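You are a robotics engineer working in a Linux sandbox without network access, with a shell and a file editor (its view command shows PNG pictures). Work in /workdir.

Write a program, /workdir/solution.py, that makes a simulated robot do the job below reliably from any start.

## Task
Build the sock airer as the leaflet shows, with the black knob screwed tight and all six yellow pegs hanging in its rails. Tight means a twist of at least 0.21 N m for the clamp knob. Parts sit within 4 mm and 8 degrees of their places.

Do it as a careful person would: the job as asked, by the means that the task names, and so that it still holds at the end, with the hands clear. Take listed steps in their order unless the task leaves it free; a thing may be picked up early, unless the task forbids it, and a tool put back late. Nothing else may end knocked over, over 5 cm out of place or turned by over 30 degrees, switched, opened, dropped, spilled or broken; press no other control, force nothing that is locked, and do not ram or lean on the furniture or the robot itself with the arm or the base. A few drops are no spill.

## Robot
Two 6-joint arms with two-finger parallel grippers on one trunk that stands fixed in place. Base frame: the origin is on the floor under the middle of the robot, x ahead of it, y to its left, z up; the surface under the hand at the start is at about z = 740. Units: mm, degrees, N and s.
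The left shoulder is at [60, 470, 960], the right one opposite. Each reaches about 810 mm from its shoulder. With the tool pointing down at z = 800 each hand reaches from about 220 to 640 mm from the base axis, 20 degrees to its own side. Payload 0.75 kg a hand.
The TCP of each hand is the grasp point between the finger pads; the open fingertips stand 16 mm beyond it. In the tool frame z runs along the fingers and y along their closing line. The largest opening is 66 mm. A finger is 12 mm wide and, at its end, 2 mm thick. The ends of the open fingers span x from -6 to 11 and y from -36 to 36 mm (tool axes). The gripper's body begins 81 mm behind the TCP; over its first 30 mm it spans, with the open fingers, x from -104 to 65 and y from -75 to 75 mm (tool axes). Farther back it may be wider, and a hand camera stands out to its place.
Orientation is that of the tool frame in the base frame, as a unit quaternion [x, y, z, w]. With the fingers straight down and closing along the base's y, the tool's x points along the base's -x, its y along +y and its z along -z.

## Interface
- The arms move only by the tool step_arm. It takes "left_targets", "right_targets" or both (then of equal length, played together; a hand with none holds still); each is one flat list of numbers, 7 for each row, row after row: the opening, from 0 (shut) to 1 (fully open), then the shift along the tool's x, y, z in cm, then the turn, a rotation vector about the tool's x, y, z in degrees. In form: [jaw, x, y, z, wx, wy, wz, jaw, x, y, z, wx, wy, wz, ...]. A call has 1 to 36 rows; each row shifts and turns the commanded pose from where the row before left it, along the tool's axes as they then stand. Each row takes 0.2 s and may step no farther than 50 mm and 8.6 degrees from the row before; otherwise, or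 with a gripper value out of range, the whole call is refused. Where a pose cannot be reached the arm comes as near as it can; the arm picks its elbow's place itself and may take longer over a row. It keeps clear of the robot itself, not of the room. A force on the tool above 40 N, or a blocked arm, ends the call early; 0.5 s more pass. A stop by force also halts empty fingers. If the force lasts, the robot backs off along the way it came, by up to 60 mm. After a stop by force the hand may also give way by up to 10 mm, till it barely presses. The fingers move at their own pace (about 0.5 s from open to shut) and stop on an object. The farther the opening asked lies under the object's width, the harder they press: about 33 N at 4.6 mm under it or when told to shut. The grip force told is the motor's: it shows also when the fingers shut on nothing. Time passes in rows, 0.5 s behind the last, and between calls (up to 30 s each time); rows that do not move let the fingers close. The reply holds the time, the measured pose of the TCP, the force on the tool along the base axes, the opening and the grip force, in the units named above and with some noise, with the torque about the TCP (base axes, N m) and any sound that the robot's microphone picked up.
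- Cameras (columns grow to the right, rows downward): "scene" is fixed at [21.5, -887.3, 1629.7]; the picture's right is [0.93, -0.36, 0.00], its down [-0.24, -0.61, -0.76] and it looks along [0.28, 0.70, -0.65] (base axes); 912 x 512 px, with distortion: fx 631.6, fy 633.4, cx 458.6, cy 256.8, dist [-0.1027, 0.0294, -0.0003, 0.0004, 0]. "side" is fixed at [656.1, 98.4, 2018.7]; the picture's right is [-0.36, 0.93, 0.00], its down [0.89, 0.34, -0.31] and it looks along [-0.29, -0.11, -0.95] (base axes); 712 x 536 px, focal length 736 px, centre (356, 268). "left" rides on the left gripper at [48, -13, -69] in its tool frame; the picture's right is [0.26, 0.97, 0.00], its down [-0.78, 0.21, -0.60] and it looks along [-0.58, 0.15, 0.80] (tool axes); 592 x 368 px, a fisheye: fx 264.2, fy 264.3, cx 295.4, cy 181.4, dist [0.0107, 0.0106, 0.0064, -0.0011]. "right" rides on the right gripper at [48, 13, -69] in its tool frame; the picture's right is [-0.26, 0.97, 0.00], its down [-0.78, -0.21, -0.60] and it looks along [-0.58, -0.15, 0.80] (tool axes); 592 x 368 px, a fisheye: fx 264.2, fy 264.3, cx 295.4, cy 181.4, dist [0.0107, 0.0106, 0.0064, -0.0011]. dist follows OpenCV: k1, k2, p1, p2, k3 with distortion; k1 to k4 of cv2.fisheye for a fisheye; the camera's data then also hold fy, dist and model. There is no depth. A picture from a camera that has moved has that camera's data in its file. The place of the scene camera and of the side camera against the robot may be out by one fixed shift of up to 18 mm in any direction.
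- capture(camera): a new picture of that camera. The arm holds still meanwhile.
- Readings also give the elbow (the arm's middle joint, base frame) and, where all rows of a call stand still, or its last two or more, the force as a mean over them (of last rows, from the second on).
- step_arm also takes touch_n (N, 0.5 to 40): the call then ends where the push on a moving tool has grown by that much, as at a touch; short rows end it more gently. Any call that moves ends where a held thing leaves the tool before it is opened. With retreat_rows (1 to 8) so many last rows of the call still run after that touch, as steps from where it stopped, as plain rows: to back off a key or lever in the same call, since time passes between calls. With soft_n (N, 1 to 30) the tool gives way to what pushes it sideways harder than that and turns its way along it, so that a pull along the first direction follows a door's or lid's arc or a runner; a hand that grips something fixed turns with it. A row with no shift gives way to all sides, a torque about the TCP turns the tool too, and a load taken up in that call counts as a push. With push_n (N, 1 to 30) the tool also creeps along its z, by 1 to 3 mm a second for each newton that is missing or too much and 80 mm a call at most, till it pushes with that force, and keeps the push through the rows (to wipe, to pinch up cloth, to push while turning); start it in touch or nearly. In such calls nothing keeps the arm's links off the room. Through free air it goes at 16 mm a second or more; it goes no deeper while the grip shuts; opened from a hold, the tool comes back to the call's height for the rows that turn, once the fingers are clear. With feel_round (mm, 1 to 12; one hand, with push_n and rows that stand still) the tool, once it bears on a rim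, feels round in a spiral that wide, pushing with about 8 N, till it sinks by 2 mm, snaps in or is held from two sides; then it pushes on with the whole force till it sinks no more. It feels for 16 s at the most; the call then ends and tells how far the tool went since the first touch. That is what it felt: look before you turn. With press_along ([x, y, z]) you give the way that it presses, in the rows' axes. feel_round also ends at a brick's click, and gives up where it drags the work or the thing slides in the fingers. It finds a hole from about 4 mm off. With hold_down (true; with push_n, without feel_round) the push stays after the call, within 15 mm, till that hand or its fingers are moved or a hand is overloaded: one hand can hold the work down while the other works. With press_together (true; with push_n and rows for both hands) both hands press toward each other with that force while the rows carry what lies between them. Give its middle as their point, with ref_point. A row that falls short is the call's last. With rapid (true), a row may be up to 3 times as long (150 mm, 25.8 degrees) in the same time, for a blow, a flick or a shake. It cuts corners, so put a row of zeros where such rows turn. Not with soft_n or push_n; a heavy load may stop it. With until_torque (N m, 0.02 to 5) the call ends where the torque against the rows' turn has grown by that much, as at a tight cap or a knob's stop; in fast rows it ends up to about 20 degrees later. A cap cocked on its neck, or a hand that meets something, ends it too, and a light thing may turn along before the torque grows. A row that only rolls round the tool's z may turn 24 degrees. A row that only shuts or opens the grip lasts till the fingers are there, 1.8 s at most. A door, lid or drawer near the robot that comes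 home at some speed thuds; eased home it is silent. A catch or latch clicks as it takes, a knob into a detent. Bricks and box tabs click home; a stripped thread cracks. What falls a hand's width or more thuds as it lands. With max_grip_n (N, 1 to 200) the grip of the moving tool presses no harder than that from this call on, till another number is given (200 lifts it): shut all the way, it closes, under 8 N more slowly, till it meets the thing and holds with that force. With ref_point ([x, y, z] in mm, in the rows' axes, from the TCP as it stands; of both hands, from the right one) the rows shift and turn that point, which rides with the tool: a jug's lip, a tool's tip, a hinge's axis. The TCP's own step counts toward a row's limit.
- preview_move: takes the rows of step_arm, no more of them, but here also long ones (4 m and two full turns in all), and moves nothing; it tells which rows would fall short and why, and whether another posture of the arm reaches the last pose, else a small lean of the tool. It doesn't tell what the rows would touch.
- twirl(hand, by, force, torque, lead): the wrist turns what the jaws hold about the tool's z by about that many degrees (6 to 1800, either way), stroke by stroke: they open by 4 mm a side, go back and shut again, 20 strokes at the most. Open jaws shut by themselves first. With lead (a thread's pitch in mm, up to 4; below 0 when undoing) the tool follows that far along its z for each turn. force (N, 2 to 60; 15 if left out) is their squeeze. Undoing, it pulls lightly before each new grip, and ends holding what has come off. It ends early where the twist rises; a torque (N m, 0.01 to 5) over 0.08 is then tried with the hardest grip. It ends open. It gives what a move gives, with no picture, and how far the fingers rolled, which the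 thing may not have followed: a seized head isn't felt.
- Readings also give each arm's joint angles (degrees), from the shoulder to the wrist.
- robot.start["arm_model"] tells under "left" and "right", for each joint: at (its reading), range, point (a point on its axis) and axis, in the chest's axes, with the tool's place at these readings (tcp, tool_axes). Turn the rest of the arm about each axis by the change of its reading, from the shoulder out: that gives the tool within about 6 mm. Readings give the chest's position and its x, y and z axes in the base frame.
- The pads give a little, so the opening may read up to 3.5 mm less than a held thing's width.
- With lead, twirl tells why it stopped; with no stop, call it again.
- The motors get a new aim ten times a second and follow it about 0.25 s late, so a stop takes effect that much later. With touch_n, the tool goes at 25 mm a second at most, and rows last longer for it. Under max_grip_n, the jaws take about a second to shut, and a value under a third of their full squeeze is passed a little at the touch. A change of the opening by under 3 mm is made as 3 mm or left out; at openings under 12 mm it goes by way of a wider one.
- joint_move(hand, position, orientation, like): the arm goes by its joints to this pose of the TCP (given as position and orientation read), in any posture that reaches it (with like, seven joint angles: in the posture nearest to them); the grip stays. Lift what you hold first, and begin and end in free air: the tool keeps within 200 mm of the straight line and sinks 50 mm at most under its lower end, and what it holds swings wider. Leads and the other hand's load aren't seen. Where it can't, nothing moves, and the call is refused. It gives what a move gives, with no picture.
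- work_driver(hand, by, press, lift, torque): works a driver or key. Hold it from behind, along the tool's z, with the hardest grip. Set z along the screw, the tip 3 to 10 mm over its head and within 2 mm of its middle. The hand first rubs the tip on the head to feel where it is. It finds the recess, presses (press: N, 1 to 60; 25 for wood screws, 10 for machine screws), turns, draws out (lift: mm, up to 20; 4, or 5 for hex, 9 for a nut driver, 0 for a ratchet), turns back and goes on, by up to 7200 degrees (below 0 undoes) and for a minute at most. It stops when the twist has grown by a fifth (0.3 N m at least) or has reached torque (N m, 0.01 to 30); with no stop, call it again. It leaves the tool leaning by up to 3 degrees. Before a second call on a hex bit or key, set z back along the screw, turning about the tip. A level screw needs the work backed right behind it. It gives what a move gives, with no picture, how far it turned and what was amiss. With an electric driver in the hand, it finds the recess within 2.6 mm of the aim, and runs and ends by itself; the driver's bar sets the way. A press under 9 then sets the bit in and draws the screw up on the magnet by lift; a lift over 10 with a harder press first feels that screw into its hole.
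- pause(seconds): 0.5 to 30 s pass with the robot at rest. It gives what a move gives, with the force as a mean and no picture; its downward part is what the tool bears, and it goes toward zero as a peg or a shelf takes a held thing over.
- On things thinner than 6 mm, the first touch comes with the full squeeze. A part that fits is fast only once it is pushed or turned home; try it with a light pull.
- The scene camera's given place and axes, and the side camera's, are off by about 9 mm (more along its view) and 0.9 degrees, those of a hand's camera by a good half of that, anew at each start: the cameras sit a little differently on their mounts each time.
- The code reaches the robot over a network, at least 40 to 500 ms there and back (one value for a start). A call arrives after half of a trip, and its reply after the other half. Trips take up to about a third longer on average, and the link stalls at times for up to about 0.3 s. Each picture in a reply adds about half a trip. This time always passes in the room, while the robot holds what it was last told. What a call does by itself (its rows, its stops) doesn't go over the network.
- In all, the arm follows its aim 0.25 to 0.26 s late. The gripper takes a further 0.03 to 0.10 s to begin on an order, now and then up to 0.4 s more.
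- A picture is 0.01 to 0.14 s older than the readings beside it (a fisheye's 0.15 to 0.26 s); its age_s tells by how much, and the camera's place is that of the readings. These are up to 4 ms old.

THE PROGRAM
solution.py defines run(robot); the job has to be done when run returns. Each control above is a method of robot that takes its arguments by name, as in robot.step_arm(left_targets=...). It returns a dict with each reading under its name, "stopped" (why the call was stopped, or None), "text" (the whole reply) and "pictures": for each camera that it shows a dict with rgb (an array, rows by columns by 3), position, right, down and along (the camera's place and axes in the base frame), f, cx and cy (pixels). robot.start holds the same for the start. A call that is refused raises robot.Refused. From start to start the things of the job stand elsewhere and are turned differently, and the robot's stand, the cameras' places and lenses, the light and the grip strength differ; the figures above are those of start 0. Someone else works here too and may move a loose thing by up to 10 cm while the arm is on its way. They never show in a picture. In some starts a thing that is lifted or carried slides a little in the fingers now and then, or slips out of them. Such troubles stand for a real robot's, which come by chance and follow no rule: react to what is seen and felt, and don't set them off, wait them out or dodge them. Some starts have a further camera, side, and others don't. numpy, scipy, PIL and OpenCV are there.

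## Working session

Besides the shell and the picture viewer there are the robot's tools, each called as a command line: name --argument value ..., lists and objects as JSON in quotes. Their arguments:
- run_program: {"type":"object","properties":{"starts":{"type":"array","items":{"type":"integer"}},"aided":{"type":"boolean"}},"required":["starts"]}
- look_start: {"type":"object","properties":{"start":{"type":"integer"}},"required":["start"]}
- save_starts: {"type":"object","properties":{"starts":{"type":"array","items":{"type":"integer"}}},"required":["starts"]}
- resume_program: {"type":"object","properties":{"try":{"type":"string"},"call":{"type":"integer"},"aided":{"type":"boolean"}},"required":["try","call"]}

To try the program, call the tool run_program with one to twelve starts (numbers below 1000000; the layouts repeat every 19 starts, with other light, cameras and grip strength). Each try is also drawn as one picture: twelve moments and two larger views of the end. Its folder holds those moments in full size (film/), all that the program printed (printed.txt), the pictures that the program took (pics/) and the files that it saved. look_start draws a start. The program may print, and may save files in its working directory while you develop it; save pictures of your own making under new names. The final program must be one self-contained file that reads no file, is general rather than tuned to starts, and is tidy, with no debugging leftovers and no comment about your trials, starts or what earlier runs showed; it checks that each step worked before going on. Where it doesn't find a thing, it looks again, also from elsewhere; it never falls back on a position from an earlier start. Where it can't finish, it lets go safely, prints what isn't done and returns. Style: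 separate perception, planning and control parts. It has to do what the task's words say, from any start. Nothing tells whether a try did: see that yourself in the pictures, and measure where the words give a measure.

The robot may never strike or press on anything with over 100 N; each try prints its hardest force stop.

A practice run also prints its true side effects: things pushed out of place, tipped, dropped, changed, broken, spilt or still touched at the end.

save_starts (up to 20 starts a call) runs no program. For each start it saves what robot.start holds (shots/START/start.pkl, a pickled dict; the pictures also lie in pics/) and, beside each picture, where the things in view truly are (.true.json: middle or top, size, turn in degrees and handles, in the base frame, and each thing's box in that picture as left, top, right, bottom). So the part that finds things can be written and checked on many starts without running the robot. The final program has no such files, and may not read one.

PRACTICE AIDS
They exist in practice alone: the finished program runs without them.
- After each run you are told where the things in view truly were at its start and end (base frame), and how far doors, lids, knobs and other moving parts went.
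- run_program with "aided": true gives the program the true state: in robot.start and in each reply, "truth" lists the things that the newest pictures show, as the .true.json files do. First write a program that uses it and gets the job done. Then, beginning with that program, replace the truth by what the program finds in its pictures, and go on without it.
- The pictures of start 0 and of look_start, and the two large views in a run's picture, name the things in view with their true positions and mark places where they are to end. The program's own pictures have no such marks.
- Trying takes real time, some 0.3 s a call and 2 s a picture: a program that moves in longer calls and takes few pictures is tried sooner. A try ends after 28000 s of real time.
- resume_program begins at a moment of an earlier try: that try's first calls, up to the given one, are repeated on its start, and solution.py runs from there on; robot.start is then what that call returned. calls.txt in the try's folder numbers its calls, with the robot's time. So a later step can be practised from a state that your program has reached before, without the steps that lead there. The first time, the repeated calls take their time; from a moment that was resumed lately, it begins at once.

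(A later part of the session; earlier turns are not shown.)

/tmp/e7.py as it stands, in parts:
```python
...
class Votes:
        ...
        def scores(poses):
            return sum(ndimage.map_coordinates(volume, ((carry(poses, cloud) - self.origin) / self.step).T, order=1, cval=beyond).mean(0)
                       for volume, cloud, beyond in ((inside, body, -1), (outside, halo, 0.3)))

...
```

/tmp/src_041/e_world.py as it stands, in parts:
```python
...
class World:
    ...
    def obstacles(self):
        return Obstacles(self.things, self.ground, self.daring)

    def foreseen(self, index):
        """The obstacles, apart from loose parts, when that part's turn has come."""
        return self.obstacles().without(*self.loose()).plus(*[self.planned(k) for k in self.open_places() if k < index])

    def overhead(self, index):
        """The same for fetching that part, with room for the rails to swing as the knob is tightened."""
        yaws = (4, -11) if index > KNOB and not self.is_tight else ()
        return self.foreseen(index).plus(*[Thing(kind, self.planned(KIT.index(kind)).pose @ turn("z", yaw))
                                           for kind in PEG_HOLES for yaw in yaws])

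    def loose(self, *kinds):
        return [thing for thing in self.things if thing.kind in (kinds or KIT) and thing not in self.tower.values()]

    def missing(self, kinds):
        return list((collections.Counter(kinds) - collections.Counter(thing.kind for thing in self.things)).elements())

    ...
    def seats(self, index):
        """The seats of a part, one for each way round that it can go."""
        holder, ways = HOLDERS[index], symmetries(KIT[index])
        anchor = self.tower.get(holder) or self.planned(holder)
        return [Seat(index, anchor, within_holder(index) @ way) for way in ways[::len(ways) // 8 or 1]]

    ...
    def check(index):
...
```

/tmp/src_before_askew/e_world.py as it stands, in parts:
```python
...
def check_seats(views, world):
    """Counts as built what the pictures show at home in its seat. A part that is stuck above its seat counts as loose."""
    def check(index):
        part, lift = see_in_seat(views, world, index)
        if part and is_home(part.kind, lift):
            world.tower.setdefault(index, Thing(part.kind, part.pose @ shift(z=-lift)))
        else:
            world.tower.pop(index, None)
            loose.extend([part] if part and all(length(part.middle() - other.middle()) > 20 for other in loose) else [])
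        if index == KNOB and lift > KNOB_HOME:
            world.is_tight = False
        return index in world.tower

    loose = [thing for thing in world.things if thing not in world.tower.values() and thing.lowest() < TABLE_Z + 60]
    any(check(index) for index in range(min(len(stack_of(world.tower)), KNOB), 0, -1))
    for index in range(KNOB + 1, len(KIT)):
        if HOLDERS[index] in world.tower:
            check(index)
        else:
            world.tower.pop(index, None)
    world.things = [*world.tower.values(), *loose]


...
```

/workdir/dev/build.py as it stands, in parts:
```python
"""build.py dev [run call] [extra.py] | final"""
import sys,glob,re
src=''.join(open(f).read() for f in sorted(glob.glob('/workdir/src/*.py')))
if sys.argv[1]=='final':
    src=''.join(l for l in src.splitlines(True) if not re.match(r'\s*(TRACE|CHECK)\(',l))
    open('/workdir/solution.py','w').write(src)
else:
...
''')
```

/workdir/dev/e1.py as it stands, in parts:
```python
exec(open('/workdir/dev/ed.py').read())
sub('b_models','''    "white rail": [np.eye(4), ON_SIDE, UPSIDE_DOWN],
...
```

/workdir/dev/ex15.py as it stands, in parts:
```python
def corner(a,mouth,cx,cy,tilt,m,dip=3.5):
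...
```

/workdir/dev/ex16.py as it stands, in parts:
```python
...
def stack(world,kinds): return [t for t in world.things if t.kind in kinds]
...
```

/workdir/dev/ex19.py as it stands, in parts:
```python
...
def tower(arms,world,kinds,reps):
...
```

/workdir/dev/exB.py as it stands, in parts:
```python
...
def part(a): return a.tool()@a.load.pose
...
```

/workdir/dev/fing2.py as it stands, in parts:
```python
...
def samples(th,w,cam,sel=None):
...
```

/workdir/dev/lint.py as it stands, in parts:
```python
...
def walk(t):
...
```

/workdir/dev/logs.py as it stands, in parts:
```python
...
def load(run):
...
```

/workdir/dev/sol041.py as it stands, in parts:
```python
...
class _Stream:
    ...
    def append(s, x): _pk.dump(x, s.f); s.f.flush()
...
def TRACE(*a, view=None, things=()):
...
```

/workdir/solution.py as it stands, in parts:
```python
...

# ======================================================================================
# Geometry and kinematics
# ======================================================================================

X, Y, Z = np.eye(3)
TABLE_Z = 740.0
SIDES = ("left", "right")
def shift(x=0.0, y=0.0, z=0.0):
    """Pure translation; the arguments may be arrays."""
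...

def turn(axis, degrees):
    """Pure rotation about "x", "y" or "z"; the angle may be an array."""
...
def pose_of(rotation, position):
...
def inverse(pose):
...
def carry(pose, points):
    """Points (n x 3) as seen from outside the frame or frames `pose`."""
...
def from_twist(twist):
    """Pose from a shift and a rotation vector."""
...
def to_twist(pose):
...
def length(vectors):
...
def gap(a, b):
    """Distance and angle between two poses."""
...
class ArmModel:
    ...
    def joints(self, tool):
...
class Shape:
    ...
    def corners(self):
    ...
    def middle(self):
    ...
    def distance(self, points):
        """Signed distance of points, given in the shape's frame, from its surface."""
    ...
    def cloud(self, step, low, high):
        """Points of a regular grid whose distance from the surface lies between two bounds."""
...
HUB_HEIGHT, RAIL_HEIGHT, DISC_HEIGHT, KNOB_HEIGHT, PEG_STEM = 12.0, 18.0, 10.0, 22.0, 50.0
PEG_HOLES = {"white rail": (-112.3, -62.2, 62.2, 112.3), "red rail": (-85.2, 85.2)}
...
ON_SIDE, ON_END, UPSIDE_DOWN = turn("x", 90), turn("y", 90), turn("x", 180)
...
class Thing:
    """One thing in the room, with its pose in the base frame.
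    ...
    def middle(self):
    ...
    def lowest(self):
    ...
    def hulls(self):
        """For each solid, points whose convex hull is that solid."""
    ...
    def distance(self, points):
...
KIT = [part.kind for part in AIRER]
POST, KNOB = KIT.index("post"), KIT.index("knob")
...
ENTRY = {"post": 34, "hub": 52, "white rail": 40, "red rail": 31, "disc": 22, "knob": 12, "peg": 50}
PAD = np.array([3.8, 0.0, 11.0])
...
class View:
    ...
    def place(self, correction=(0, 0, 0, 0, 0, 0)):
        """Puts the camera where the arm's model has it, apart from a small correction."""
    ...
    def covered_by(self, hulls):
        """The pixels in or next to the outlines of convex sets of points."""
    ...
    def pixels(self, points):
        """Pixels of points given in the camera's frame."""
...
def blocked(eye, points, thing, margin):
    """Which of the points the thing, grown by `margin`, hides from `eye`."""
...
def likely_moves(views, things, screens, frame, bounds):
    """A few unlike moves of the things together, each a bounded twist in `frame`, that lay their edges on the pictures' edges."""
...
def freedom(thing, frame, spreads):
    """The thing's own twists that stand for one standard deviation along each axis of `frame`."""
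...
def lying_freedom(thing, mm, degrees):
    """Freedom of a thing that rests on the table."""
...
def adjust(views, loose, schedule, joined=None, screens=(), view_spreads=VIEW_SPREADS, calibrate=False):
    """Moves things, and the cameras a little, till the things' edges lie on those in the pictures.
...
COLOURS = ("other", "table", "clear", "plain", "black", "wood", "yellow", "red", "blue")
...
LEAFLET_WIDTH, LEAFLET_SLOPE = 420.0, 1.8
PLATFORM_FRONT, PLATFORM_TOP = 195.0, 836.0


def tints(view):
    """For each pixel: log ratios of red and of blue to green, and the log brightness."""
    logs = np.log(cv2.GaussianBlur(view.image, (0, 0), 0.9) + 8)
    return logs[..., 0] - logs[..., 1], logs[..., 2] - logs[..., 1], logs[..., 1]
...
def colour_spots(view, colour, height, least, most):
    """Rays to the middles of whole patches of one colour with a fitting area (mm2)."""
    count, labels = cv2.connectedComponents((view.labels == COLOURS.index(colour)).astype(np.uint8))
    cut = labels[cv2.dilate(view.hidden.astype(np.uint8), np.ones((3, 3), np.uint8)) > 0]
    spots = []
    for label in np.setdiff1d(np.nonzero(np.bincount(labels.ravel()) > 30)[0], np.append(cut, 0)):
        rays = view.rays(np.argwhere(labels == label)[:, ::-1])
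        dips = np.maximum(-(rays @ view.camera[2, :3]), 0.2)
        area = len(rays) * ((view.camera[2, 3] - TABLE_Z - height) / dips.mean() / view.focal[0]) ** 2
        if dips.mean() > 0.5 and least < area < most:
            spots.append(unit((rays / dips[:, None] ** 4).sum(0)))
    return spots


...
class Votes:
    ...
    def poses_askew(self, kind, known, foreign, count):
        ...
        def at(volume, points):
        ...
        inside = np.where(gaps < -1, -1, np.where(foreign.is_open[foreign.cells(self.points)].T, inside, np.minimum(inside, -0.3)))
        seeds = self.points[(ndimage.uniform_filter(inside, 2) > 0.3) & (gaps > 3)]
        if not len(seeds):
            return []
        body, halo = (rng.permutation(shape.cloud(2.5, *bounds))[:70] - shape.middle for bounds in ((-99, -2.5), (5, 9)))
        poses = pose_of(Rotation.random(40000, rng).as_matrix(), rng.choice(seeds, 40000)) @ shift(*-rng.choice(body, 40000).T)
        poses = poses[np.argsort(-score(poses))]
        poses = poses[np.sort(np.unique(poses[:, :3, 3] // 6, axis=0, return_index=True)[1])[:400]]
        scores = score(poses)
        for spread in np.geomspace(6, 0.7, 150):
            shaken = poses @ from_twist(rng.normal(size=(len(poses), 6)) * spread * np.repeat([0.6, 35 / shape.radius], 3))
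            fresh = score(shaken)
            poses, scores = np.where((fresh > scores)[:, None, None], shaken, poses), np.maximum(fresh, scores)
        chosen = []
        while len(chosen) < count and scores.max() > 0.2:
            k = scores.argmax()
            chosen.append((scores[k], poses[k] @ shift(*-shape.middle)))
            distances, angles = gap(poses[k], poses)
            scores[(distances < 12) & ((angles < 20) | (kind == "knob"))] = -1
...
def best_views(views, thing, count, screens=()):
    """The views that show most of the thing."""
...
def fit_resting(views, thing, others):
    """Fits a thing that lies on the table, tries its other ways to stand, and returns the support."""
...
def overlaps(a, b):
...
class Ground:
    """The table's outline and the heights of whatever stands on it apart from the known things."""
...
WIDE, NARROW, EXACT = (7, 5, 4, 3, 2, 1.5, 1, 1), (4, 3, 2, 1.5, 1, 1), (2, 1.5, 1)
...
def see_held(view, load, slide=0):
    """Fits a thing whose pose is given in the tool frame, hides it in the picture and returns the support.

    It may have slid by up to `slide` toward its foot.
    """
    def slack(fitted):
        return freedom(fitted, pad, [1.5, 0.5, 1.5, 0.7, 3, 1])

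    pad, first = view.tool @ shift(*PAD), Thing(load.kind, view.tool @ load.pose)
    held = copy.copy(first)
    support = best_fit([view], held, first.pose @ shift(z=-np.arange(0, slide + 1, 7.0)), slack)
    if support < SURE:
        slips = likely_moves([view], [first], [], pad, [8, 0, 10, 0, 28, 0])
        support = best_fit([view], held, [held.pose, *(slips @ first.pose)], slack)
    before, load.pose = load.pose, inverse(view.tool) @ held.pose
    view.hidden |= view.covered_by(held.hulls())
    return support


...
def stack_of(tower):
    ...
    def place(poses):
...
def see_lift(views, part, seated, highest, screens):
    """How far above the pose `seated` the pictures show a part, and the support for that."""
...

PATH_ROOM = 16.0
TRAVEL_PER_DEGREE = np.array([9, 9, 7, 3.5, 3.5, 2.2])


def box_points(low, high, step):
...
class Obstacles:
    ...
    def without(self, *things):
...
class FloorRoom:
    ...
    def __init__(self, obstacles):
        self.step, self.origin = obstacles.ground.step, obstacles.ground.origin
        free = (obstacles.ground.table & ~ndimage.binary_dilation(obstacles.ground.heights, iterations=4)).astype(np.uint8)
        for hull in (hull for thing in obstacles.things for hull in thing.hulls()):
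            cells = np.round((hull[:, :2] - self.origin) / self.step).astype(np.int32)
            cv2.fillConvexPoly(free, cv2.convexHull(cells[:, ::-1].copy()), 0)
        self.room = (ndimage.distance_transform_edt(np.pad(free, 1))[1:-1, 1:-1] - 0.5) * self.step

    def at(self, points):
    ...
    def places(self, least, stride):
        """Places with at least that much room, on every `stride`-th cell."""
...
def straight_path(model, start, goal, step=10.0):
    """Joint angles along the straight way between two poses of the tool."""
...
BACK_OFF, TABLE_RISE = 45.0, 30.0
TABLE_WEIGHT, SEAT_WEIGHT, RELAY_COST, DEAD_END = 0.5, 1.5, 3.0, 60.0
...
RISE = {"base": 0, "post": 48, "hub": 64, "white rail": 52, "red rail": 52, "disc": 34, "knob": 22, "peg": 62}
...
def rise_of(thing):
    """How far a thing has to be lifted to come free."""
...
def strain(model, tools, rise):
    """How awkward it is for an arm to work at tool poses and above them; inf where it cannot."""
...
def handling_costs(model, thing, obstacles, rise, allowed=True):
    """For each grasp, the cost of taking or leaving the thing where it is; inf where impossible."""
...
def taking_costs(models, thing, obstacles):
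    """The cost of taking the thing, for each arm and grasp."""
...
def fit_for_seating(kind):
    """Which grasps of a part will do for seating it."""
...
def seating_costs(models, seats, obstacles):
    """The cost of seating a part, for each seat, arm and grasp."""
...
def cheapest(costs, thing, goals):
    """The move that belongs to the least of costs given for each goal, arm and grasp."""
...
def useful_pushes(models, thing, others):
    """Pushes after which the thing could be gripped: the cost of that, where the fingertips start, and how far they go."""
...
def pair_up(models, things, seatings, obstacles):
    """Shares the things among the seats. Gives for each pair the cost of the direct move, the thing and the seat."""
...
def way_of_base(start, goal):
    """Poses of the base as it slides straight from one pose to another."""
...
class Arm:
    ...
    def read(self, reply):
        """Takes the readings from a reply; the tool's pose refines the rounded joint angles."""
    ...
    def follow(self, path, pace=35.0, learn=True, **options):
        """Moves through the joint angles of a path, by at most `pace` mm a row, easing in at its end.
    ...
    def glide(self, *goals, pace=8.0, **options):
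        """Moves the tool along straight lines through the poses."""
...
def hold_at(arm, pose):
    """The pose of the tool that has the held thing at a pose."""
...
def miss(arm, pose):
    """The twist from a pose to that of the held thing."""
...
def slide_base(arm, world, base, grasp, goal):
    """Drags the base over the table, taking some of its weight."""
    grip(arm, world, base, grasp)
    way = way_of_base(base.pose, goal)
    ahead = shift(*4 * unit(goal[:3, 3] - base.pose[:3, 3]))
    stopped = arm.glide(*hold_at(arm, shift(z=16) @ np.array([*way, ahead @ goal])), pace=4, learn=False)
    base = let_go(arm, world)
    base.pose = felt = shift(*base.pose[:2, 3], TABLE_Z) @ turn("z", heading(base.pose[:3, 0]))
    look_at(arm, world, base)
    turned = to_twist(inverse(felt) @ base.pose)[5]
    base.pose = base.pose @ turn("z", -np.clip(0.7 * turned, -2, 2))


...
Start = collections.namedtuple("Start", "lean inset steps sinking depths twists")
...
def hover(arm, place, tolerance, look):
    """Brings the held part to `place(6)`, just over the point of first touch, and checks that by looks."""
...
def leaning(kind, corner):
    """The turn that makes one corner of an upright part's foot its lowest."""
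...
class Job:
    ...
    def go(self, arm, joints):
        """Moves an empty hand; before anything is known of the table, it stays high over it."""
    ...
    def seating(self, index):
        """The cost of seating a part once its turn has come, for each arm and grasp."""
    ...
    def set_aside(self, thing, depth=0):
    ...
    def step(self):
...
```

```bash
cd /workdir && cp solution.py /tmp/final_before.py && cp -r src /tmp/src_before_tidy && for f in src/*.py; do awk -v f=$(basename $f .py) 'length>120 && $0 !~ /^ *TRACE\(/ {print f":"FNR":"$0}' $f; done
```

```text
b_models:265:    pegs = [Thing("peg", pose @ shift(x, 0, RAIL_HEIGHT - PEG_STEM)) for name, pose in rails.items() for x in PEG_HOLES[name]]
c_vision:147:        peaks = (inner >= contrast[:, :-2]) & (inner > contrast[:, 2:]) & (inner > np.maximum(9, share * inner.max(1, keepdims=True)))
c_vision:185:    """A few unlike moves of the things together, each a bounded twist in `frame`, that lay their edges on the pictures' edges."""
c_vision:193:            cells = view.cells(view.pixels(carry(seen_moves, carry(thing.pose, samples.points[some]).astype(np.float32))))
c_vision:196:    corners, chosen = carry(moves, np.concatenate([carry(thing.pose, thing.shape.corners[::5]) for thing in things])), []
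d_finding:89:    return view.labels, np.where(view.hidden | view.covered_by(hull for thing in things for hull in thing.hulls()), 0, np.inf)
d_finding:93:    """The same, but the sight reaches up to the things, and their own colours count as the table's unless they are dark."""
d_finding:101:            labels[own] = np.where(light[own] < np.percentile(light[own], 70) - 0.5, COLOURS.index("black"), COLOURS.index("table"))
d_finding:106:    """For each cell of the space over the table, the share of views that see each colour there, apart from known things."""
d_finding:133:        return own - (bare if shape.colour == "metal" else empty), (empty - own) / 2  # Metal mirrors the table in some views.
d_finding:150:        body, halo = (rng.permutation(shape.cloud(max(3.5, shape.radius / 40), *bounds)) for bounds in ((-99, -2), (7, 13)))
d_finding:159:                for score, cells in zip(scores, np.round((carry(poses, cloud) - self.origin * Z) / self.step).astype(int)):
d_finding:162:            found += [(score - 0.05 * (way > 0), way, seed, poses[k]) for score, seed, k in zip(scores.max(0), seeds, best)]
d_finding:172:        """The same for a thing that lies on or against others: the best of many random poses are shaken toward a better score."""
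d_finding:179:            return (at(inside, points) + at(outside, carry(poses, halo))).mean(0) - np.maximum(np.maximum(floating, sunk), 0) / 20
d_finding:183:        gaps = functools.reduce(np.minimum, (thing.distance(self.points) for thing in known), self.points[..., 2] - TABLE_Z)
d_finding:184:        inside = np.where(gaps < -1, -1, np.where(foreign.is_open[foreign.cells(self.points)].T, inside, np.minimum(inside, -0.3)))
d_finding:188:        body, halo = (rng.permutation(shape.cloud(2.5, *bounds))[:70] - shape.middle for bounds in ((-99, -2.5), (5, 9)))
d_finding:189:        poses = pose_of(Rotation.random(40000, rng).as_matrix(), rng.choice(seeds, 40000)) @ shift(*-rng.choice(body, 40000).T)
d_finding:194:            shaken = poses @ from_twist(rng.normal(size=(len(poses), 6)) * spread * np.repeat([0.6, 35 / shape.radius], 3))
d_finding:231:            is_hidden = view.hidden[cells].any() or any(blocked(eye, points, other, 1).any() for other in others if other is not knob)
d_finding:269:        moves = likely_moves(views, [thing], others, shift(*thing.middle()), [10, 10, 0, 0, 0, 5 + 40 * thing.pose[2, 2]])
d_finding:285:    """Finds things of the given kinds (one for each mention) beside those already known, and off the `foreign` ground."""
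d_finding:304:            if wanted and thing.support > LEAST_SUPPORT.get(kind, 0.38) and not any(overlaps(thing, other) for other in rivals):
d_finding:319:        attitudes = thing.pose @ to_middle @ np.array([end @ turn("z", roll) for end in (np.eye(4), UPSIDE_DOWN) for roll in (0, 30, 60)])
d_finding:338:SEARCH_ORDER = ("base", "hub", "disc", "red rail", "white rail", "peg block", "post block", "post", "peg", "knob", "cover")
d_finding:388:        return [np.append(self.origin + self.step * cells.mean(0), TABLE_Z + 20) for cells in patches if len(cells) * self.step ** 2 < 9000]
d_finding:398:        return np.minimum(np.minimum(self.free[self.cells(points)], z - TABLE_Z + 1), np.minimum(platform, self.wall - x))
d_watching:17:    return [thing for thing in things if supports[thing] > {"cover": 0.12, "white rail": 0.7, "red rail": 0.7}.get(thing.kind, 0.45)]
d_watching:24:        adjust(views, {thing: lying_freedom(thing, 5, 5) for thing in lying}, (2.5, 1.5, 1, 1), screens=tower, calibrate=True)
d_watching:27:                thing.support = fit_resting(best_views(views, thing, 6), thing, [other for other in things + tower if other is not thing])
d_watching:44:        return freedom(fitted, shift(*fitted.middle()), [4, 4, 1.5, 3, 3, 8] if thing.is_askew else [4, 4, 0.5, 0.2, 0.2, 8])
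d_watching:163:    spreads, schedule = ([0.4, 0.4, 1.5, 0.7, 0.7, 2], EXACT) if part.kind == "knob" else ([1, 1, 1.5, 1.5, 1.5, 3], NARROW)
e_planning:69:        free = (obstacles.ground.table & ~ndimage.binary_dilation(obstacles.ground.heights, iterations=4)).astype(np.uint8)
e_planning:149:    folds = [end + np.outer([4, 10, 20], fold) for end in ends for fold in ([0, -1, 0, 0, 0, 0], [0, -1.5, 1.2, 0, 0, 0])]
e_planning:151:    for room, spread in ((PATH_ROOM, 8), (PATH_ROOM, 16), (PATH_ROOM, 28), (11, 12), (11, 20), (7, 12), (7, 30), (7, 20)):
e_planning:158:        between = start + (goal - start) * along + spread * (rng.normal(size=(30, 6)) * [0.6, 0.6, 1, 1, 1, 1.5] - [0, 0.6, 0, 0, 0, 0])
e_planning:159:        beside = [body.model.joints(shift(*(5 * spread * (rng.normal(size=(15, 3)) + 0.7 * Z)).T) @ tool) for tool in tools]
e_world:102:    """Counts as built what the pictures show at home in its seat. A part that is stuck above its seat counts as loose."""
e_world:106:            loose[:] = [other for other in loose if other.kind != part.kind or length(other.middle() - part.middle()) > 20]
e_world:116:    loose, stuck = [thing for thing in world.things if thing not in world.tower.values() and thing.lowest() < TABLE_Z + 60], []
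e_world:155:    world.ground = world.foreign if world.foreign and not world.missing(KIT + FURNISHINGS) else Ground(views, world.things)
f_grasps:13:# For each kind: the points where the pads may go, the turns that bring y onto a closing direction, and the widths there.
f_grasps:14:RAIL_GRIPS = ([(x, 0, 9) for x in (28, -28, 40, -40)], [*turn("z", [0, 180]), *ON_SIDE @ turn("z", [0, 180])], (25, 25, 18, 18))
f_grasps:73:        stations = [shift(z=rise * k) @ tools for k in (0, 0.3, 0.6, 1)] + [tools @ shift(z=-BACK_OFF * k) for k in (0.4, 1)]
f_grasps:87:    return np.array([TABLE_WEIGHT * handling_costs(models[side], thing, others, rise_of(thing)) + dislike for side in SIDES])
f_grasps:101:    costs = [[handling_costs(models[side], Thing(kind, seat.pose()), obstacles, RISE[kind], fit_for_seating(kind)) for side in SIDES]
f_grasps:125:    """Costs of handling a thing on the table that mind only the wrist's room, for each set of obstacles, place and grasp."""
f_grasps:170:        exact = [[handling_costs(models[side], Thing(thing.kind, places[k]), obstacles, TABLE_RISE, np.isfinite(costs[k, s]))
f_grasps:198:    """Pushes after which the thing could be gripped: the cost of that, where the fingertips start, and how far they go."""
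f_grasps:206:            yield taking_costs(models, moved, others).min(), behind[(thing.distance(behind) > 8).argmax()], (reach + 6) * way
f_grasps:210:    """The arm, and the first and last pose of its shut fingers, to push a thing to a freer place; None if there is no way."""
f_grasps:213:    pushes = sorted((push for push in useful_pushes(models, thing, others) if np.isfinite(push[0])), key=lambda push: push[0])
f_grasps:247:    costs = np.array([[min((taking + seating).min(), DEAD_END + min(taking.min(), 9)) for seating in seatings] for taking in takings])
f_grasps:262:    costs = [[np.mean([handling_costs(models[side], Thing("base", pose), others, 0) for pose in way_of_base(base.pose, goal)], 0)
f_grasps:287:        grasps = grasps[np.isin(tilts, (0,) if part.kind == "knob" else (0, -15, -30, -45)) & (dislike == 0) & fit_for_seating(part.kind)]
f_grasps:291:        strains = {side: np.stack([strain(models[side], sites[:, k, None] @ tools, RISE[part.kind]).min(1) for k in range(12)], 1)
g_control:35:        self.reading = pose_of(Rotation.from_quat(reply[self.side + "_orientation"]).as_matrix(), reply[self.side + "_position"])
g_control:124:        return self.follow(np.concatenate([straight_path(self.model, a, b) for a, b in zip(poses, poses[1:])]), pace, **options)
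g_control:146:        """Presses down lightly with the shoulder, aims the other joints at some angles, and tells whether the hand sank.
h_skills:174:    is_on_thread = held.kind == "knob" and POST in world.tower and world.tower[POST].distance(held.middle()[None])[0] < 10.5
i_seating:12:    "post": Start(4.5, 3.0, [(-1.7, 0), (-0.4, 0), (0.9, 0), (2.2, 0), (3.4, 0), (4, 1.5), (4.5, -1.5), (5, 3), (5.5, -3), (6, 0)],
i_seating:43:    """Brings the held part near its seat, where it hides little of the tower, and looks; if need be from elsewhere too."""
i_seating:106:        return min(strain(arm.model, tool, 20), 30) + 6 * max(-rise, 0) + 3 * (way @ spoke < -20) + 3 * (np.cross(spoke, way)[2] > 20)
i_seating:112:    """Dips the leaning part's lowest corner into the hole, and edges it to the hole's corner. Tells whether it sank in."""
i_seating:115:    hover(arm, lambda height: seat.pose(ENTRY[kind] + height + 1) @ shift(*-inset * corner) @ leaning(kind, corner), 1.3,
i_seating:150:    """Lifts a part that seems not to have gone in. A knob that its thread has caught brings the post along, and is put back."""
i_seating:207:    """Turns the knob on slowly, with new grips in case one slips, and returns the greatest twist beyond that of a free turn."""
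i_seating:243:    lift, support = see_lift([view], Thing("knob", knob.pose), seat.pose(), ENTRY["knob"], world.obstacles().without(knob).things)
j_job:93:            self.seatings[index] = seating_costs(self.models, self.world.seats(index), self.world.foreseen(index)).min(0)
j_job:108:        pairs = pair_up(self.models, world.loose(kind), [self.seating(index) for index in indices], world.overhead(indices[0]))
j_job:119:        """Makes a thing possible to handle: by moving a part that hinders, by a skewed grip, with less spare room, or by a push."""
j_job:166:            return self.set_aside(min(blockers, key=lambda thing: taking_costs(self.models, thing, world.obstacles()).min()))
j_job:257:        """Does step after step. After any trouble, and at the end, it frees the hands and looks over the table again."""
```

```bash
cd /workdir && cat > /tmp/wrap.py <<'EOF'
exec(open('/workdir/dev/ed.py').read())
S=sub
S('b_models','''    pegs = [Thing("peg", pose @ shift(x, 0, RAIL_HEIGHT - PEG_STEM)) for name, pose in rails.items() for x in PEG_HOLES[name]]''',
'''    pegs = [Thing("peg", pose @ shift(x, 0, RAIL_HEIGHT - PEG_STEM))
            for name, pose in rails.items() for x in PEG_HOLES[name]]''')
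f='c_vision'
S(f,'''        peaks = (inner >= contrast[:, :-2]) & (inner > contrast[:, 2:]) & (inner > np.maximum(9, share * inner.max(1, keepdims=True)))''',
'''        least = np.maximum(9, share * inner.max(1, keepdims=True))
        peaks = (inner >= contrast[:, :-2]) & (inner > contrast[:, 2:]) & (inner > least)''')
S(f,'''    """A few unlike moves of the things together, each a bounded twist in `frame`, that lay their edges on the pictures' edges."""''',
'''    """A few unlike moves of the things together, bounded twists in `frame`, that lay their edges on the pictures'."""''')
S(f,'''            cells = view.cells(view.pixels(carry(seen_moves, carry(thing.pose, samples.points[some]).astype(np.float32))))''',
'''            points = carry(thing.pose, samples.points[some]).astype(np.float32)
            cells = view.cells(view.pixels(carry(seen_moves, points)))''')
S(f,'''    corners, chosen = carry(moves, np.concatenate([carry(thing.pose, thing.shape.corners[::5]) for thing in things])), []''',
'''    corners = carry(moves, np.concatenate([carry(thing.pose, thing.shape.corners[::5]) for thing in things]))
    chosen = []''')
f='d_finding'
S(f,'''    count, labels = cv2.connectedComponents(''','''    _, labels = cv2.connectedComponents(''')
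S(f,'''    return view.labels, np.where(view.hidden | view.covered_by(hull for thing in things for hull in thing.hulls()), 0, np.inf)''',
'''    covered = view.covered_by(hull for thing in things for hull in thing.hulls())
    return view.labels, np.where(view.hidden | covered, 0, np.inf)''')
S(f,'''"""The same, but the sight reaches up to the things, and their own colours count as the table's unless they are dark."""''',
'''"""The same, but the sight reaches up to the things, whose own colours count as the table's unless they are dark."""''')
S(f,'''            labels[own] = np.where(light[own] < np.percentile(light[own], 70) - 0.5, COLOURS.index("black"), COLOURS.index("table"))''',
'''            is_dark = light[own] < np.percentile(light[own], 70) - 0.5
            labels[own] = np.where(is_dark, COLOURS.index("black"), COLOURS.index("table"))''')
S(f,'''"""For each cell of the space over the table, the share of views that see each colour there, apart from known things."""''',
'''"""For each cell of the space over the table, the share of views that see each colour there, known things apart."""''')
S(f,'''        return own - (bare if shape.colour == "metal" else empty), (empty - own) / 2  # Metal mirrors the table in some views.''',
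'''        against = bare if shape.colour == "metal" else empty  # Metal mirrors the table in some views.
        return own - against, (empty - own) / 2''')
S(f,'''        body, halo = (rng.permutation(shape.cloud(max(3.5, shape.radius / 40), *bounds)) for bounds in ((-99, -2), (7, 13)))''',
'''        body, halo = (rng.permutation(shape.cloud(max(3.5, shape.radius / 40), *bounds))
                      for bounds in ((-99, -2), (7, 13)))''')
S(f,'''                for score, cells in zip(scores, np.round((carry(poses, cloud) - self.origin * Z) / self.step).astype(int)):''',
'''                patterns = np.round((carry(poses, cloud) - self.origin * Z) / self.step).astype(int)
                for score, cells in zip(scores, patterns):''')
S(f,'''            found += [(score - 0.05 * (way > 0), way, seed, poses[k]) for score, seed, k in zip(scores.max(0), seeds, best)]''',
'''            found += [(score - 0.05 * (way > 0), way, seed, poses[k])
                      for score, seed, k in zip(scores.max(0), seeds, best)]''')
S(f,'''"""The same for a thing that lies on or against others: the best of many random poses are shaken toward a better score."""''',
'''"""The same for a thing that lies on or against others: the best of many random poses are shaken into place."""''')
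S(f,'''            return (at(inside, points) + at(outside, carry(poses, halo))).mean(0) - np.maximum(np.maximum(floating, sunk), 0) / 20''',
'''            signs = (at(inside, points) + at(outside, carry(poses, halo))).mean(0)
            return signs - np.maximum(np.maximum(floating, sunk), 0) / 20''')
S(f,'''        gaps = functools.reduce(np.minimum, (thing.distance(self.points) for thing in known), self.points[..., 2] - TABLE_Z)
        inside = np.where(gaps < -1, -1, np.where(foreign.is_open[foreign.cells(self.points)].T, inside, np.minimum(inside, -0.3)))''',
'''        heights, is_open = self.points[..., 2] - TABLE_Z, foreign.is_open[foreign.cells(self.points)].T
        gaps = functools.reduce(np.minimum, (thing.distance(self.points) for thing in known), heights)
        inside = np.where(gaps < -1, -1, np.where(is_open, inside, np.minimum(inside, -0.3)))''')
S(f,'''        body, halo = (rng.permutation(shape.cloud(2.5, *bounds))[:70] - shape.middle for bounds in ((-99, -2.5), (5, 9)))
        poses = pose_of(Rotation.random(40000, rng).as_matrix(), rng.choice(seeds, 40000)) @ shift(*-rng.choice(body, 40000).T)''',
'''        body, halo = (rng.permutation(shape.cloud(2.5, *bounds))[:70] - shape.middle
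                      for bounds in ((-99, -2.5), (5, 9)))
        poses = pose_of(Rotation.random(40000, rng).as_matrix(), rng.choice(seeds, 40000))
        poses = poses @ shift(*-rng.choice(body, 40000).T)''')
S(f,'''        scores = score(poses)
        for spread in np.geomspace(6, 0.7, 150):
            shaken = poses @ from_twist(rng.normal(size=(len(poses), 6)) * spread * np.repeat([0.6, 35 / shape.radius], 3))''',
'''        scores, scales = score(poses), np.repeat([0.6, 35 / shape.radius], 3)
        for spread in np.geomspace(6, 0.7, 150):
            shaken = poses @ from_twist(rng.normal(size=(len(poses), 6)) * spread * scales)''')
S(f,'''            is_hidden = view.hidden[cells].any() or any(blocked(eye, points, other, 1).any() for other in others if other is not knob)''',
'''            is_hidden = view.hidden[cells].any() or any(blocked(eye, points, other, 1).any()
                                                        for other in others if other is not knob)''')
S(f,'''        moves = likely_moves(views, [thing], others, shift(*thing.middle()), [10, 10, 0, 0, 0, 5 + 40 * thing.pose[2, 2]])''',
'''        bounds = [10, 10, 0, 0, 0, 5 + 40 * thing.pose[2, 2]]
        moves = likely_moves(views, [thing], others, shift(*thing.middle()), bounds)''')
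S(f,'''"""Finds things of the given kinds (one for each mention) beside those already known, and off the `foreign` ground."""''',
'''"""Finds things of the given kinds (one for each mention) beside the known ones and off the `foreign` ground."""''')
S(f,'''            if wanted and thing.support > LEAST_SUPPORT.get(kind, 0.38) and not any(overlaps(thing, other) for other in rivals):''',
'''            is_borne_out = thing.support > LEAST_SUPPORT.get(kind, 0.38)
            if wanted and is_borne_out and not any(overlaps(thing, other) for other in rivals):''')
S(f,'''        attitudes = thing.pose @ to_middle @ np.array([end @ turn("z", roll) for end in (np.eye(4), UPSIDE_DOWN) for roll in (0, 30, 60)])''',
'''        ways = np.array([end @ turn("z", roll) for end in (np.eye(4), UPSIDE_DOWN) for roll in (0, 30, 60)])
        attitudes = thing.pose @ to_middle @ ways''')
S(f,'''SEARCH_ORDER = ("base", "hub", "disc", "red rail", "white rail", "peg block", "post block", "post", "peg", "knob", "cover")
LEAST_SUPPORT = {"base": 0.3, "knob": 0.34, "cover": 0.15}
FURNISHINGS = ["peg block", "post block", "cover"]


''','')
S(f,'''PLATFORM_FRONT, PLATFORM_TOP = 195.0, 836.0
''','''PLATFORM_FRONT, PLATFORM_TOP = 195.0, 836.0
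FURNISHINGS = ["peg block", "post block", "cover"]
SEARCH_ORDER = ("base", "hub", "disc", "red rail", "white rail", "peg block", "post block", "post", "peg", "knob",
                "cover")
LEAST_SUPPORT = {"base": 0.3, "knob": 0.34, "cover": 0.15}
''')
S(f,'''        return [np.append(self.origin + self.step * cells.mean(0), TABLE_Z + 20) for cells in patches if len(cells) * self.step ** 2 < 9000]''',
'''        return [np.append(self.origin + self.step * cells.mean(0), TABLE_Z + 20)
                for cells in patches if len(cells) * self.step ** 2 < 9000]''')
S(f,'''        return np.minimum(np.minimum(self.free[self.cells(points)], z - TABLE_Z + 1), np.minimum(platform, self.wall - x))''',
'''        on_table = np.minimum(self.free[self.cells(points)], z - TABLE_Z + 1)
        return np.minimum(on_table, np.minimum(platform, self.wall - x))''')
f='d_watching'
S(f,'''    return [thing for thing in things if supports[thing] > {"cover": 0.12, "white rail": 0.7, "red rail": 0.7}.get(thing.kind, 0.45)]''',
'''    least = {"cover": 0.12, "white rail": 0.7, "red rail": 0.7}
    return [thing for thing in things if supports[thing] > least.get(thing.kind, 0.45)]''')
S(f,'''        adjust(views, {thing: lying_freedom(thing, 5, 5) for thing in lying}, (2.5, 1.5, 1, 1), screens=tower, calibrate=True)''',
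'''        slacks = {thing: lying_freedom(thing, 5, 5) for thing in lying}
        adjust(views, slacks, (2.5, 1.5, 1, 1), screens=tower, calibrate=True)''')
S(f,'''                thing.support = fit_resting(best_views(views, thing, 6), thing, [other for other in things + tower if other is not thing])''',
'''                others = [other for other in things + tower if other is not thing]
                thing.support = fit_resting(best_views(views, thing, 6), thing, others)''')
S(f,'''        return freedom(fitted, shift(*fitted.middle()), [4, 4, 1.5, 3, 3, 8] if thing.is_askew else [4, 4, 0.5, 0.2, 0.2, 8])''',
'''        spreads = [4, 4, 1.5, 3, 3, 8] if thing.is_askew else [4, 4, 0.5, 0.2, 0.2, 8]
        return freedom(fitted, shift(*fitted.middle()), spreads)''')
S(f,'''    before, load.pose = load.pose, inverse(view.tool) @ held.pose
    TRACE("load", load.kind, support, to_twist(inverse(shift(*PAD)) @ load.pose @ inverse(before) @ shift(*PAD)))''',
'''    TRACE("load", load.kind, support, to_twist(inverse(shift(*PAD)) @ inverse(view.tool) @ held.pose @ inverse(load.pose) @ shift(*PAD)))
    load.pose = inverse(view.tool) @ held.pose''')
S(f,'''    spreads, schedule = ([0.4, 0.4, 1.5, 0.7, 0.7, 2], EXACT) if part.kind == "knob" else ([1, 1, 1.5, 1.5, 1.5, 3], NARROW)''',
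'''    is_knob = part.kind == "knob"
    spreads, schedule = ([0.4, 0.4, 1.5, 0.7, 0.7, 2], EXACT) if is_knob else ([1, 1, 1.5, 1.5, 1.5, 3], NARROW)''')
f='e_planning'
S(f,'''        self.step, self.origin = obstacles.ground.step, obstacles.ground.origin
        free = (obstacles.ground.table & ~ndimage.binary_dilation(obstacles.ground.heights, iterations=4)).astype(np.uint8)''',
'''        ground = obstacles.ground
        self.step, self.origin = ground.step, ground.origin
        free = (ground.table & ~ndimage.binary_dilation(ground.heights, iterations=4)).astype(np.uint8)''')
S(f,'''    folds = [end + np.outer([4, 10, 20], fold) for end in ends for fold in ([0, -1, 0, 0, 0, 0], [0, -1.5, 1.2, 0, 0, 0])]''',
'''    folds = [end + np.outer([4, 10, 20], fold)
             for end in ends for fold in ([0, -1, 0, 0, 0, 0], [0, -1.5, 1.2, 0, 0, 0])]''')
S(f,'''    for room, spread in ((PATH_ROOM, 8), (PATH_ROOM, 16), (PATH_ROOM, 28), (11, 12), (11, 20), (7, 12), (7, 30), (7, 20)):''',
'''    for room, spread in PATH_ROUNDS:''')
S(f,'''PATH_ROOM = 16.0
''','''PATH_ROOM = 16.0
# For each round of the search for a path: the room to keep, and how widely new corners are scattered.
PATH_ROUNDS = ((PATH_ROOM, 8), (PATH_ROOM, 16), (PATH_ROOM, 28), (11, 12), (11, 20), (7, 12), (7, 30), (7, 20))
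''')
S(f,'''        between = start + (goal - start) * along + spread * (rng.normal(size=(30, 6)) * [0.6, 0.6, 1, 1, 1, 1.5] - [0, 0.6, 0, 0, 0, 0])
        beside = [body.model.joints(shift(*(5 * spread * (rng.normal(size=(15, 3)) + 0.7 * Z)).T) @ tool) for tool in tools]''',
'''        scatter = rng.normal(size=(30, 6)) * [0.6, 0.6, 1, 1, 1, 1.5] - [0, 0.6, 0, 0, 0, 0]
        between = start + (goal - start) * along + spread * scatter
        beside = [body.model.joints(shift(*(5 * spread * (rng.normal(size=(15, 3)) + 0.7 * Z)).T) @ tool)
                  for tool in tools]''')
f='e_world'
s=open('/workdir/src/e_world.py').read()
open('/workdir/src/e_world.py','w').write('''

# ======================================================================================
# Perception: what is known of the table, and bringing it up to date
# ======================================================================================
'''+s[1:])
S(f,'''"""Counts as built what the pictures show at home in its seat. A part that is stuck above its seat counts as loose."""''',
'''"""Counts as built what the pictures show at home in its seat. Returns the parts that are stuck above theirs."""''')
S(f,'''            loose[:] = [other for other in loose if other.kind != part.kind or length(other.middle() - part.middle()) > 20]''',
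'''            loose[:] = [other for other in loose
                        if other.kind != part.kind or length(other.middle() - part.middle()) > 20]''')
S(f,'''    loose, stuck = [thing for thing in world.things if thing not in world.tower.values() and thing.lowest() < TABLE_Z + 60], []
    any(check(index) for index in range(min(len(stack_of(world.tower)), KNOB), 0, -1))''',
'''    loose = [thing for thing in world.things if thing not in world.tower.values() and thing.lowest() < TABLE_Z + 60]
    stuck = []
    for index in range(min(len(stack_of(world.tower)), KNOB), 0, -1):
        if check(index):
            break''')
S(f,'''    world.ground = world.foreign if world.foreign and not world.missing(KIT + FURNISHINGS) else Ground(views, world.things)''',
'''    is_all_known = world.foreign and not world.missing(KIT + FURNISHINGS)
    world.ground = world.foreign if is_all_known else Ground(views, world.things)''')
f='f_grasps'
S(f,'''# For each kind: the points where the pads may go, the turns that bring y onto a closing direction, and the widths there.
RAIL_GRIPS = ([(x, 0, 9) for x in (28, -28, 40, -40)], [*turn("z", [0, 180]), *ON_SIDE @ turn("z", [0, 180])], (25, 25, 18, 18))''',
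'''# For each kind: the points where the pads may go, the turns that bring y onto a closing direction, the widths there.
RAIL_GRIPS = ([(x, 0, 9) for x in (28, -28, 40, -40)],
              [*turn("z", [0, 180]), *ON_SIDE @ turn("z", [0, 180])], (25, 25, 18, 18))''')
S(f,'''        stations = [shift(z=rise * k) @ tools for k in (0, 0.3, 0.6, 1)] + [tools @ shift(z=-BACK_OFF * k) for k in (0.4, 1)]''',
'''        stations = [shift(z=rise * k) @ tools for k in (0, 0.3, 0.6, 1)]
        stations += [tools @ shift(z=-BACK_OFF * k) for k in (0.4, 1)]''')
S(f,'''    return np.array([TABLE_WEIGHT * handling_costs(models[side], thing, others, rise_of(thing)) + dislike for side in SIDES])''',
'''    costs = [handling_costs(models[side], thing, others, rise_of(thing)) for side in SIDES]
    return TABLE_WEIGHT * np.array(costs) + dislike''')
S(f,'''    costs = [[handling_costs(models[side], Thing(kind, seat.pose()), obstacles, RISE[kind], fit_for_seating(kind)) for side in SIDES]
             for seat in seats]''',
'''    costs = [[handling_costs(models[side], Thing(kind, seat.pose()), obstacles, RISE[kind], fit_for_seating(kind))
              for side in SIDES] for seat in seats]''')
S(f,'''"""Costs of handling a thing on the table that mind only the wrist's room, for each set of obstacles, place and grasp."""''',
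'''"""Costs of handling a thing on the table by the wrist's room alone, for each set of obstacles, place and grasp."""''')
S(f,'''        exact = [[handling_costs(models[side], Thing(thing.kind, places[k]), obstacles, TABLE_RISE, np.isfinite(costs[k, s]))''',
'''        placed = Thing(thing.kind, places[k])
        exact = [[handling_costs(models[side], placed, obstacles, TABLE_RISE, np.isfinite(costs[k, s]))''')
S(f,'''"""Pushes after which the thing could be gripped: the cost of that, where the fingertips start, and how far they go."""''',
'''"""Pushes that bring a thing to a free place: the cost of taking it there, where the fingertips start, their way."""''')
S(f,'''            yield taking_costs(models, moved, others).min(), behind[(thing.distance(behind) > 8).argmax()], (reach + 6) * way''',
'''            tip = behind[(thing.distance(behind) > 8).argmax()]
            yield taking_costs(models, moved, others).min(), tip, (reach + 6) * way''')
S(f,'''"""The arm, and the first and last pose of its shut fingers, to push a thing to a freer place; None if there is no way."""''',
'''"""The arm, and the first and last pose of its shut fingers, to push a thing to a freer place; None if none can."""''')
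S(f,'''    pushes = sorted((push for push in useful_pushes(models, thing, others) if np.isfinite(push[0])), key=lambda push: push[0])''',
'''    pushes = [push for push in useful_pushes(models, thing, others) if np.isfinite(push[0])]
    pushes.sort(key=lambda push: push[0])''')
S(f,'''    costs = np.array([[min((taking + seating).min(), DEAD_END + min(taking.min(), 9)) for seating in seatings] for taking in takings])''',
'''    costs = np.array([[min((taking + seating).min(), DEAD_END + min(taking.min(), 9)) for seating in seatings]
                      for taking in takings])''')
S(f,'''    costs = [[np.mean([handling_costs(models[side], Thing("base", pose), others, 0) for pose in way_of_base(base.pose, goal)], 0)
              + gap(base.pose, goal)[1] / 30 for side in SIDES] for goal in goals]
    return cheapest(np.array(costs), base, goals)''',
'''
    def cost(model, goal):
        stations = [handling_costs(model, Thing("base", pose), others, 0) for pose in way_of_base(base.pose, goal)]
        return np.mean(stations, 0) + gap(base.pose, goal)[1] / 30

    return cheapest(np.array([[cost(models[side], goal) for side in SIDES] for goal in goals]), base, goals)''')
S(f,'''        grasps = grasps[np.isin(tilts, (0,) if part.kind == "knob" else (0, -15, -30, -45)) & (dislike == 0) & fit_for_seating(part.kind)]''',
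'''        is_usual = np.isin(tilts, (0,) if part.kind == "knob" else (0, -15, -30, -45)) & (dislike == 0)
        grasps = grasps[is_usual & fit_for_seating(part.kind)]''')
S(f,'''        strains = {side: np.stack([strain(models[side], sites[:, k, None] @ tools, RISE[part.kind]).min(1) for k in range(12)], 1)
                   for side in SIDES}''',
'''        strains = {side: np.stack([strain(models[side], sites[:, k, None] @ tools, RISE[part.kind]).min(1)
                                   for k in range(12)], 1) for side in SIDES}''')
f='g_control'
S(f,'''        self.reading = pose_of(Rotation.from_quat(reply[self.side + "_orientation"]).as_matrix(), reply[self.side + "_position"])''',
'''        attitude = Rotation.from_quat(reply[self.side + "_orientation"]).as_matrix()
        self.reading = pose_of(attitude, reply[self.side + "_position"])''')
S(f,'''        return self.follow(np.concatenate([straight_path(self.model, a, b) for a, b in zip(poses, poses[1:])]), pace, **options)''',
'''        path = np.concatenate([straight_path(self.model, a, b) for a, b in zip(poses, poses[1:])])
        return self.follow(path, pace, **options)''')
S(f,'''"""Presses down lightly with the shoulder, aims the other joints at some angles, and tells whether the hand sank.''',
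'''"""Presses down lightly with the shoulder, aims the other joints at some angles, and tells if the hand sank.''')
f='h_skills'
S(f,'''    is_on_thread = held.kind == "knob" and POST in world.tower and world.tower[POST].distance(held.middle()[None])[0] < 10.5
    return held.kind != "base" and not is_on_thread''',
'''    is_on_post = POST in world.tower and world.tower[POST].distance(held.middle()[None])[0] < 10.5
    return held.kind != "base" and not (held.kind == "knob" and is_on_post)''')
S(f,'''    stopped = arm.glide(*hold_at(arm, shift(z=16) @ np.array([*way, ahead @ goal])), pace=4, learn=False)
    TRACE("slid", stopped, miss(arm, goal), arm.force)''','''    arm.glide(*hold_at(arm, shift(z=16) @ np.array([*way, ahead @ goal])), pace=4, learn=False)
    TRACE("slid", miss(arm, goal), arm.force)''')
f='i_seating'
S(f,'''    "post": Start(4.5, 3.0, [(-1.7, 0), (-0.4, 0), (0.9, 0), (2.2, 0), (3.4, 0), (4, 1.5), (4.5, -1.5), (5, 3), (5.5, -3), (6, 0)],
                  3.6, (10, 16), (0, 2, -2)),''',
'''    "post": Start(4.5, 3.0, [(-1.7, 0), (-0.4, 0), (0.9, 0), (2.2, 0), (3.4, 0),
                             (4, 1.5), (4.5, -1.5), (5, 3), (5.5, -3), (6, 0)], 3.6, (10, 16), (0, 2, -2)),''')
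S(f,'''"""Brings the held part near its seat, where it hides little of the tower, and looks; if need be from elsewhere too."""''',
'''"""Brings the held part near its seat, where it hides little of the tower, and looks; if need be from elsewhere."""''')
S(f,'''        return min(strain(arm.model, tool, 20), 30) + 6 * max(-rise, 0) + 3 * (way @ spoke < -20) + 3 * (np.cross(spoke, way)[2] > 20)''',
'''        return (min(strain(arm.model, tool, 20), 30) + 6 * max(-rise, 0)
                + 3 * (way @ spoke < -20) + 3 * (np.cross(spoke, way)[2] > 20))''')
S(f,'''"""Dips the leaning part's lowest corner into the hole, and edges it to the hole's corner. Tells whether it sank in."""''',
'''"""Dips the leaning part's lowest corner into the hole, and edges it to the hole's corner. Tells if it sank in."""''')
S(f,'''    hover(arm, lambda height: seat.pose(ENTRY[kind] + height + 1) @ shift(*-inset * corner) @ leaning(kind, corner), 1.3,
          lambda: watch_hole''','''    hover(arm, lambda height: seat.pose(ENTRY[kind] + height + 1) @ shift(*-inset * corner) @ leaning(kind, corner),
          1.3, lambda: watch_hole''')
S(f,'''"""Lifts a part that seems not to have gone in. A knob that its thread has caught brings the post along, and is put back."""''',
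'''"""Lifts a part that seems not to have gone in. A knob caught by its thread brings the post along, and goes back."""''')
S(f,'''"""Turns the knob on slowly, with new grips in case one slips, and returns the greatest twist beyond that of a free turn."""''',
'''"""Turns the knob on slowly, with new grips in case one slips. Returns the greatest twist beyond a free turn's."""''')
S(f,'''    lift, support = see_lift([view], Thing("knob", knob.pose), seat.pose(), ENTRY["knob"], world.obstacles().without(knob).things)
    TRACE("KNOB", twist, lift, support)''',
'''    others = world.obstacles().without(knob).things
    lift, _ = see_lift([view], Thing("knob", knob.pose), seat.pose(), ENTRY["knob"], others)
    TRACE("KNOB", twist, lift, _)''')
f='j_job'
S(f,'''            self.seatings[index] = seating_costs(self.models, self.world.seats(index), self.world.foreseen(index)).min(0)''',
'''            costs = seating_costs(self.models, self.world.seats(index), self.world.foreseen(index))
            self.seatings[index] = costs.min(0)''')
S(f,'''        pairs = pair_up(self.models, world.loose(kind), [self.seating(index) for index in indices], world.overhead(indices[0]))''',
'''        seatings = [self.seating(index) for index in indices]
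        pairs = pair_up(self.models, world.loose(kind), seatings, world.overhead(indices[0]))''')
S(f,'''"""Makes a thing possible to handle: by moving a part that hinders, by a skewed grip, with less spare room, or by a push."""''',
'''"""Makes a thing possible to handle: by moving what hinders, a skewed grip, less spare room, or a push."""''')
S(f,'''            return self.set_aside(min(blockers, key=lambda thing: taking_costs(self.models, thing, world.obstacles()).min()))''',
'''            easiest = min(blockers, key=lambda thing: taking_costs(self.models, thing, world.obstacles()).min())
            return self.set_aside(easiest)''')
S(f,'''"""Does step after step. After any trouble, and at the end, it frees the hands and looks over the table again."""''',
'''"""Does step after step. After any trouble, and at the end, it frees the hands and looks over the table."""''')
EOF
python /tmp/wrap.py && python dev/build.py final && python dev/lint.py && python - <<'EOF'
import ast,difflib
def norm(p):
    t=ast.parse(open(p).read())
    for n in ast.walk(t):
        if isinstance(n,(ast.FunctionDef,ast.ClassDef,ast.Module)) and ast.get_docstring(n): n.body=n.body[1:]
    return ast.unparse(t).split('\n')
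d=[l for l in difflib.unified_diff(norm('/tmp/final_before.py'),norm('/workdir/solution.py'),lineterm='',n=0) if not l.startswith('@@')]
print(len(d))
EOF
python --version
```

```text
unused top: ['run']
UNDEFINED top part
UNDEFINED top x
UNDEFINED top k
long []
145
Python 3.13.15
```

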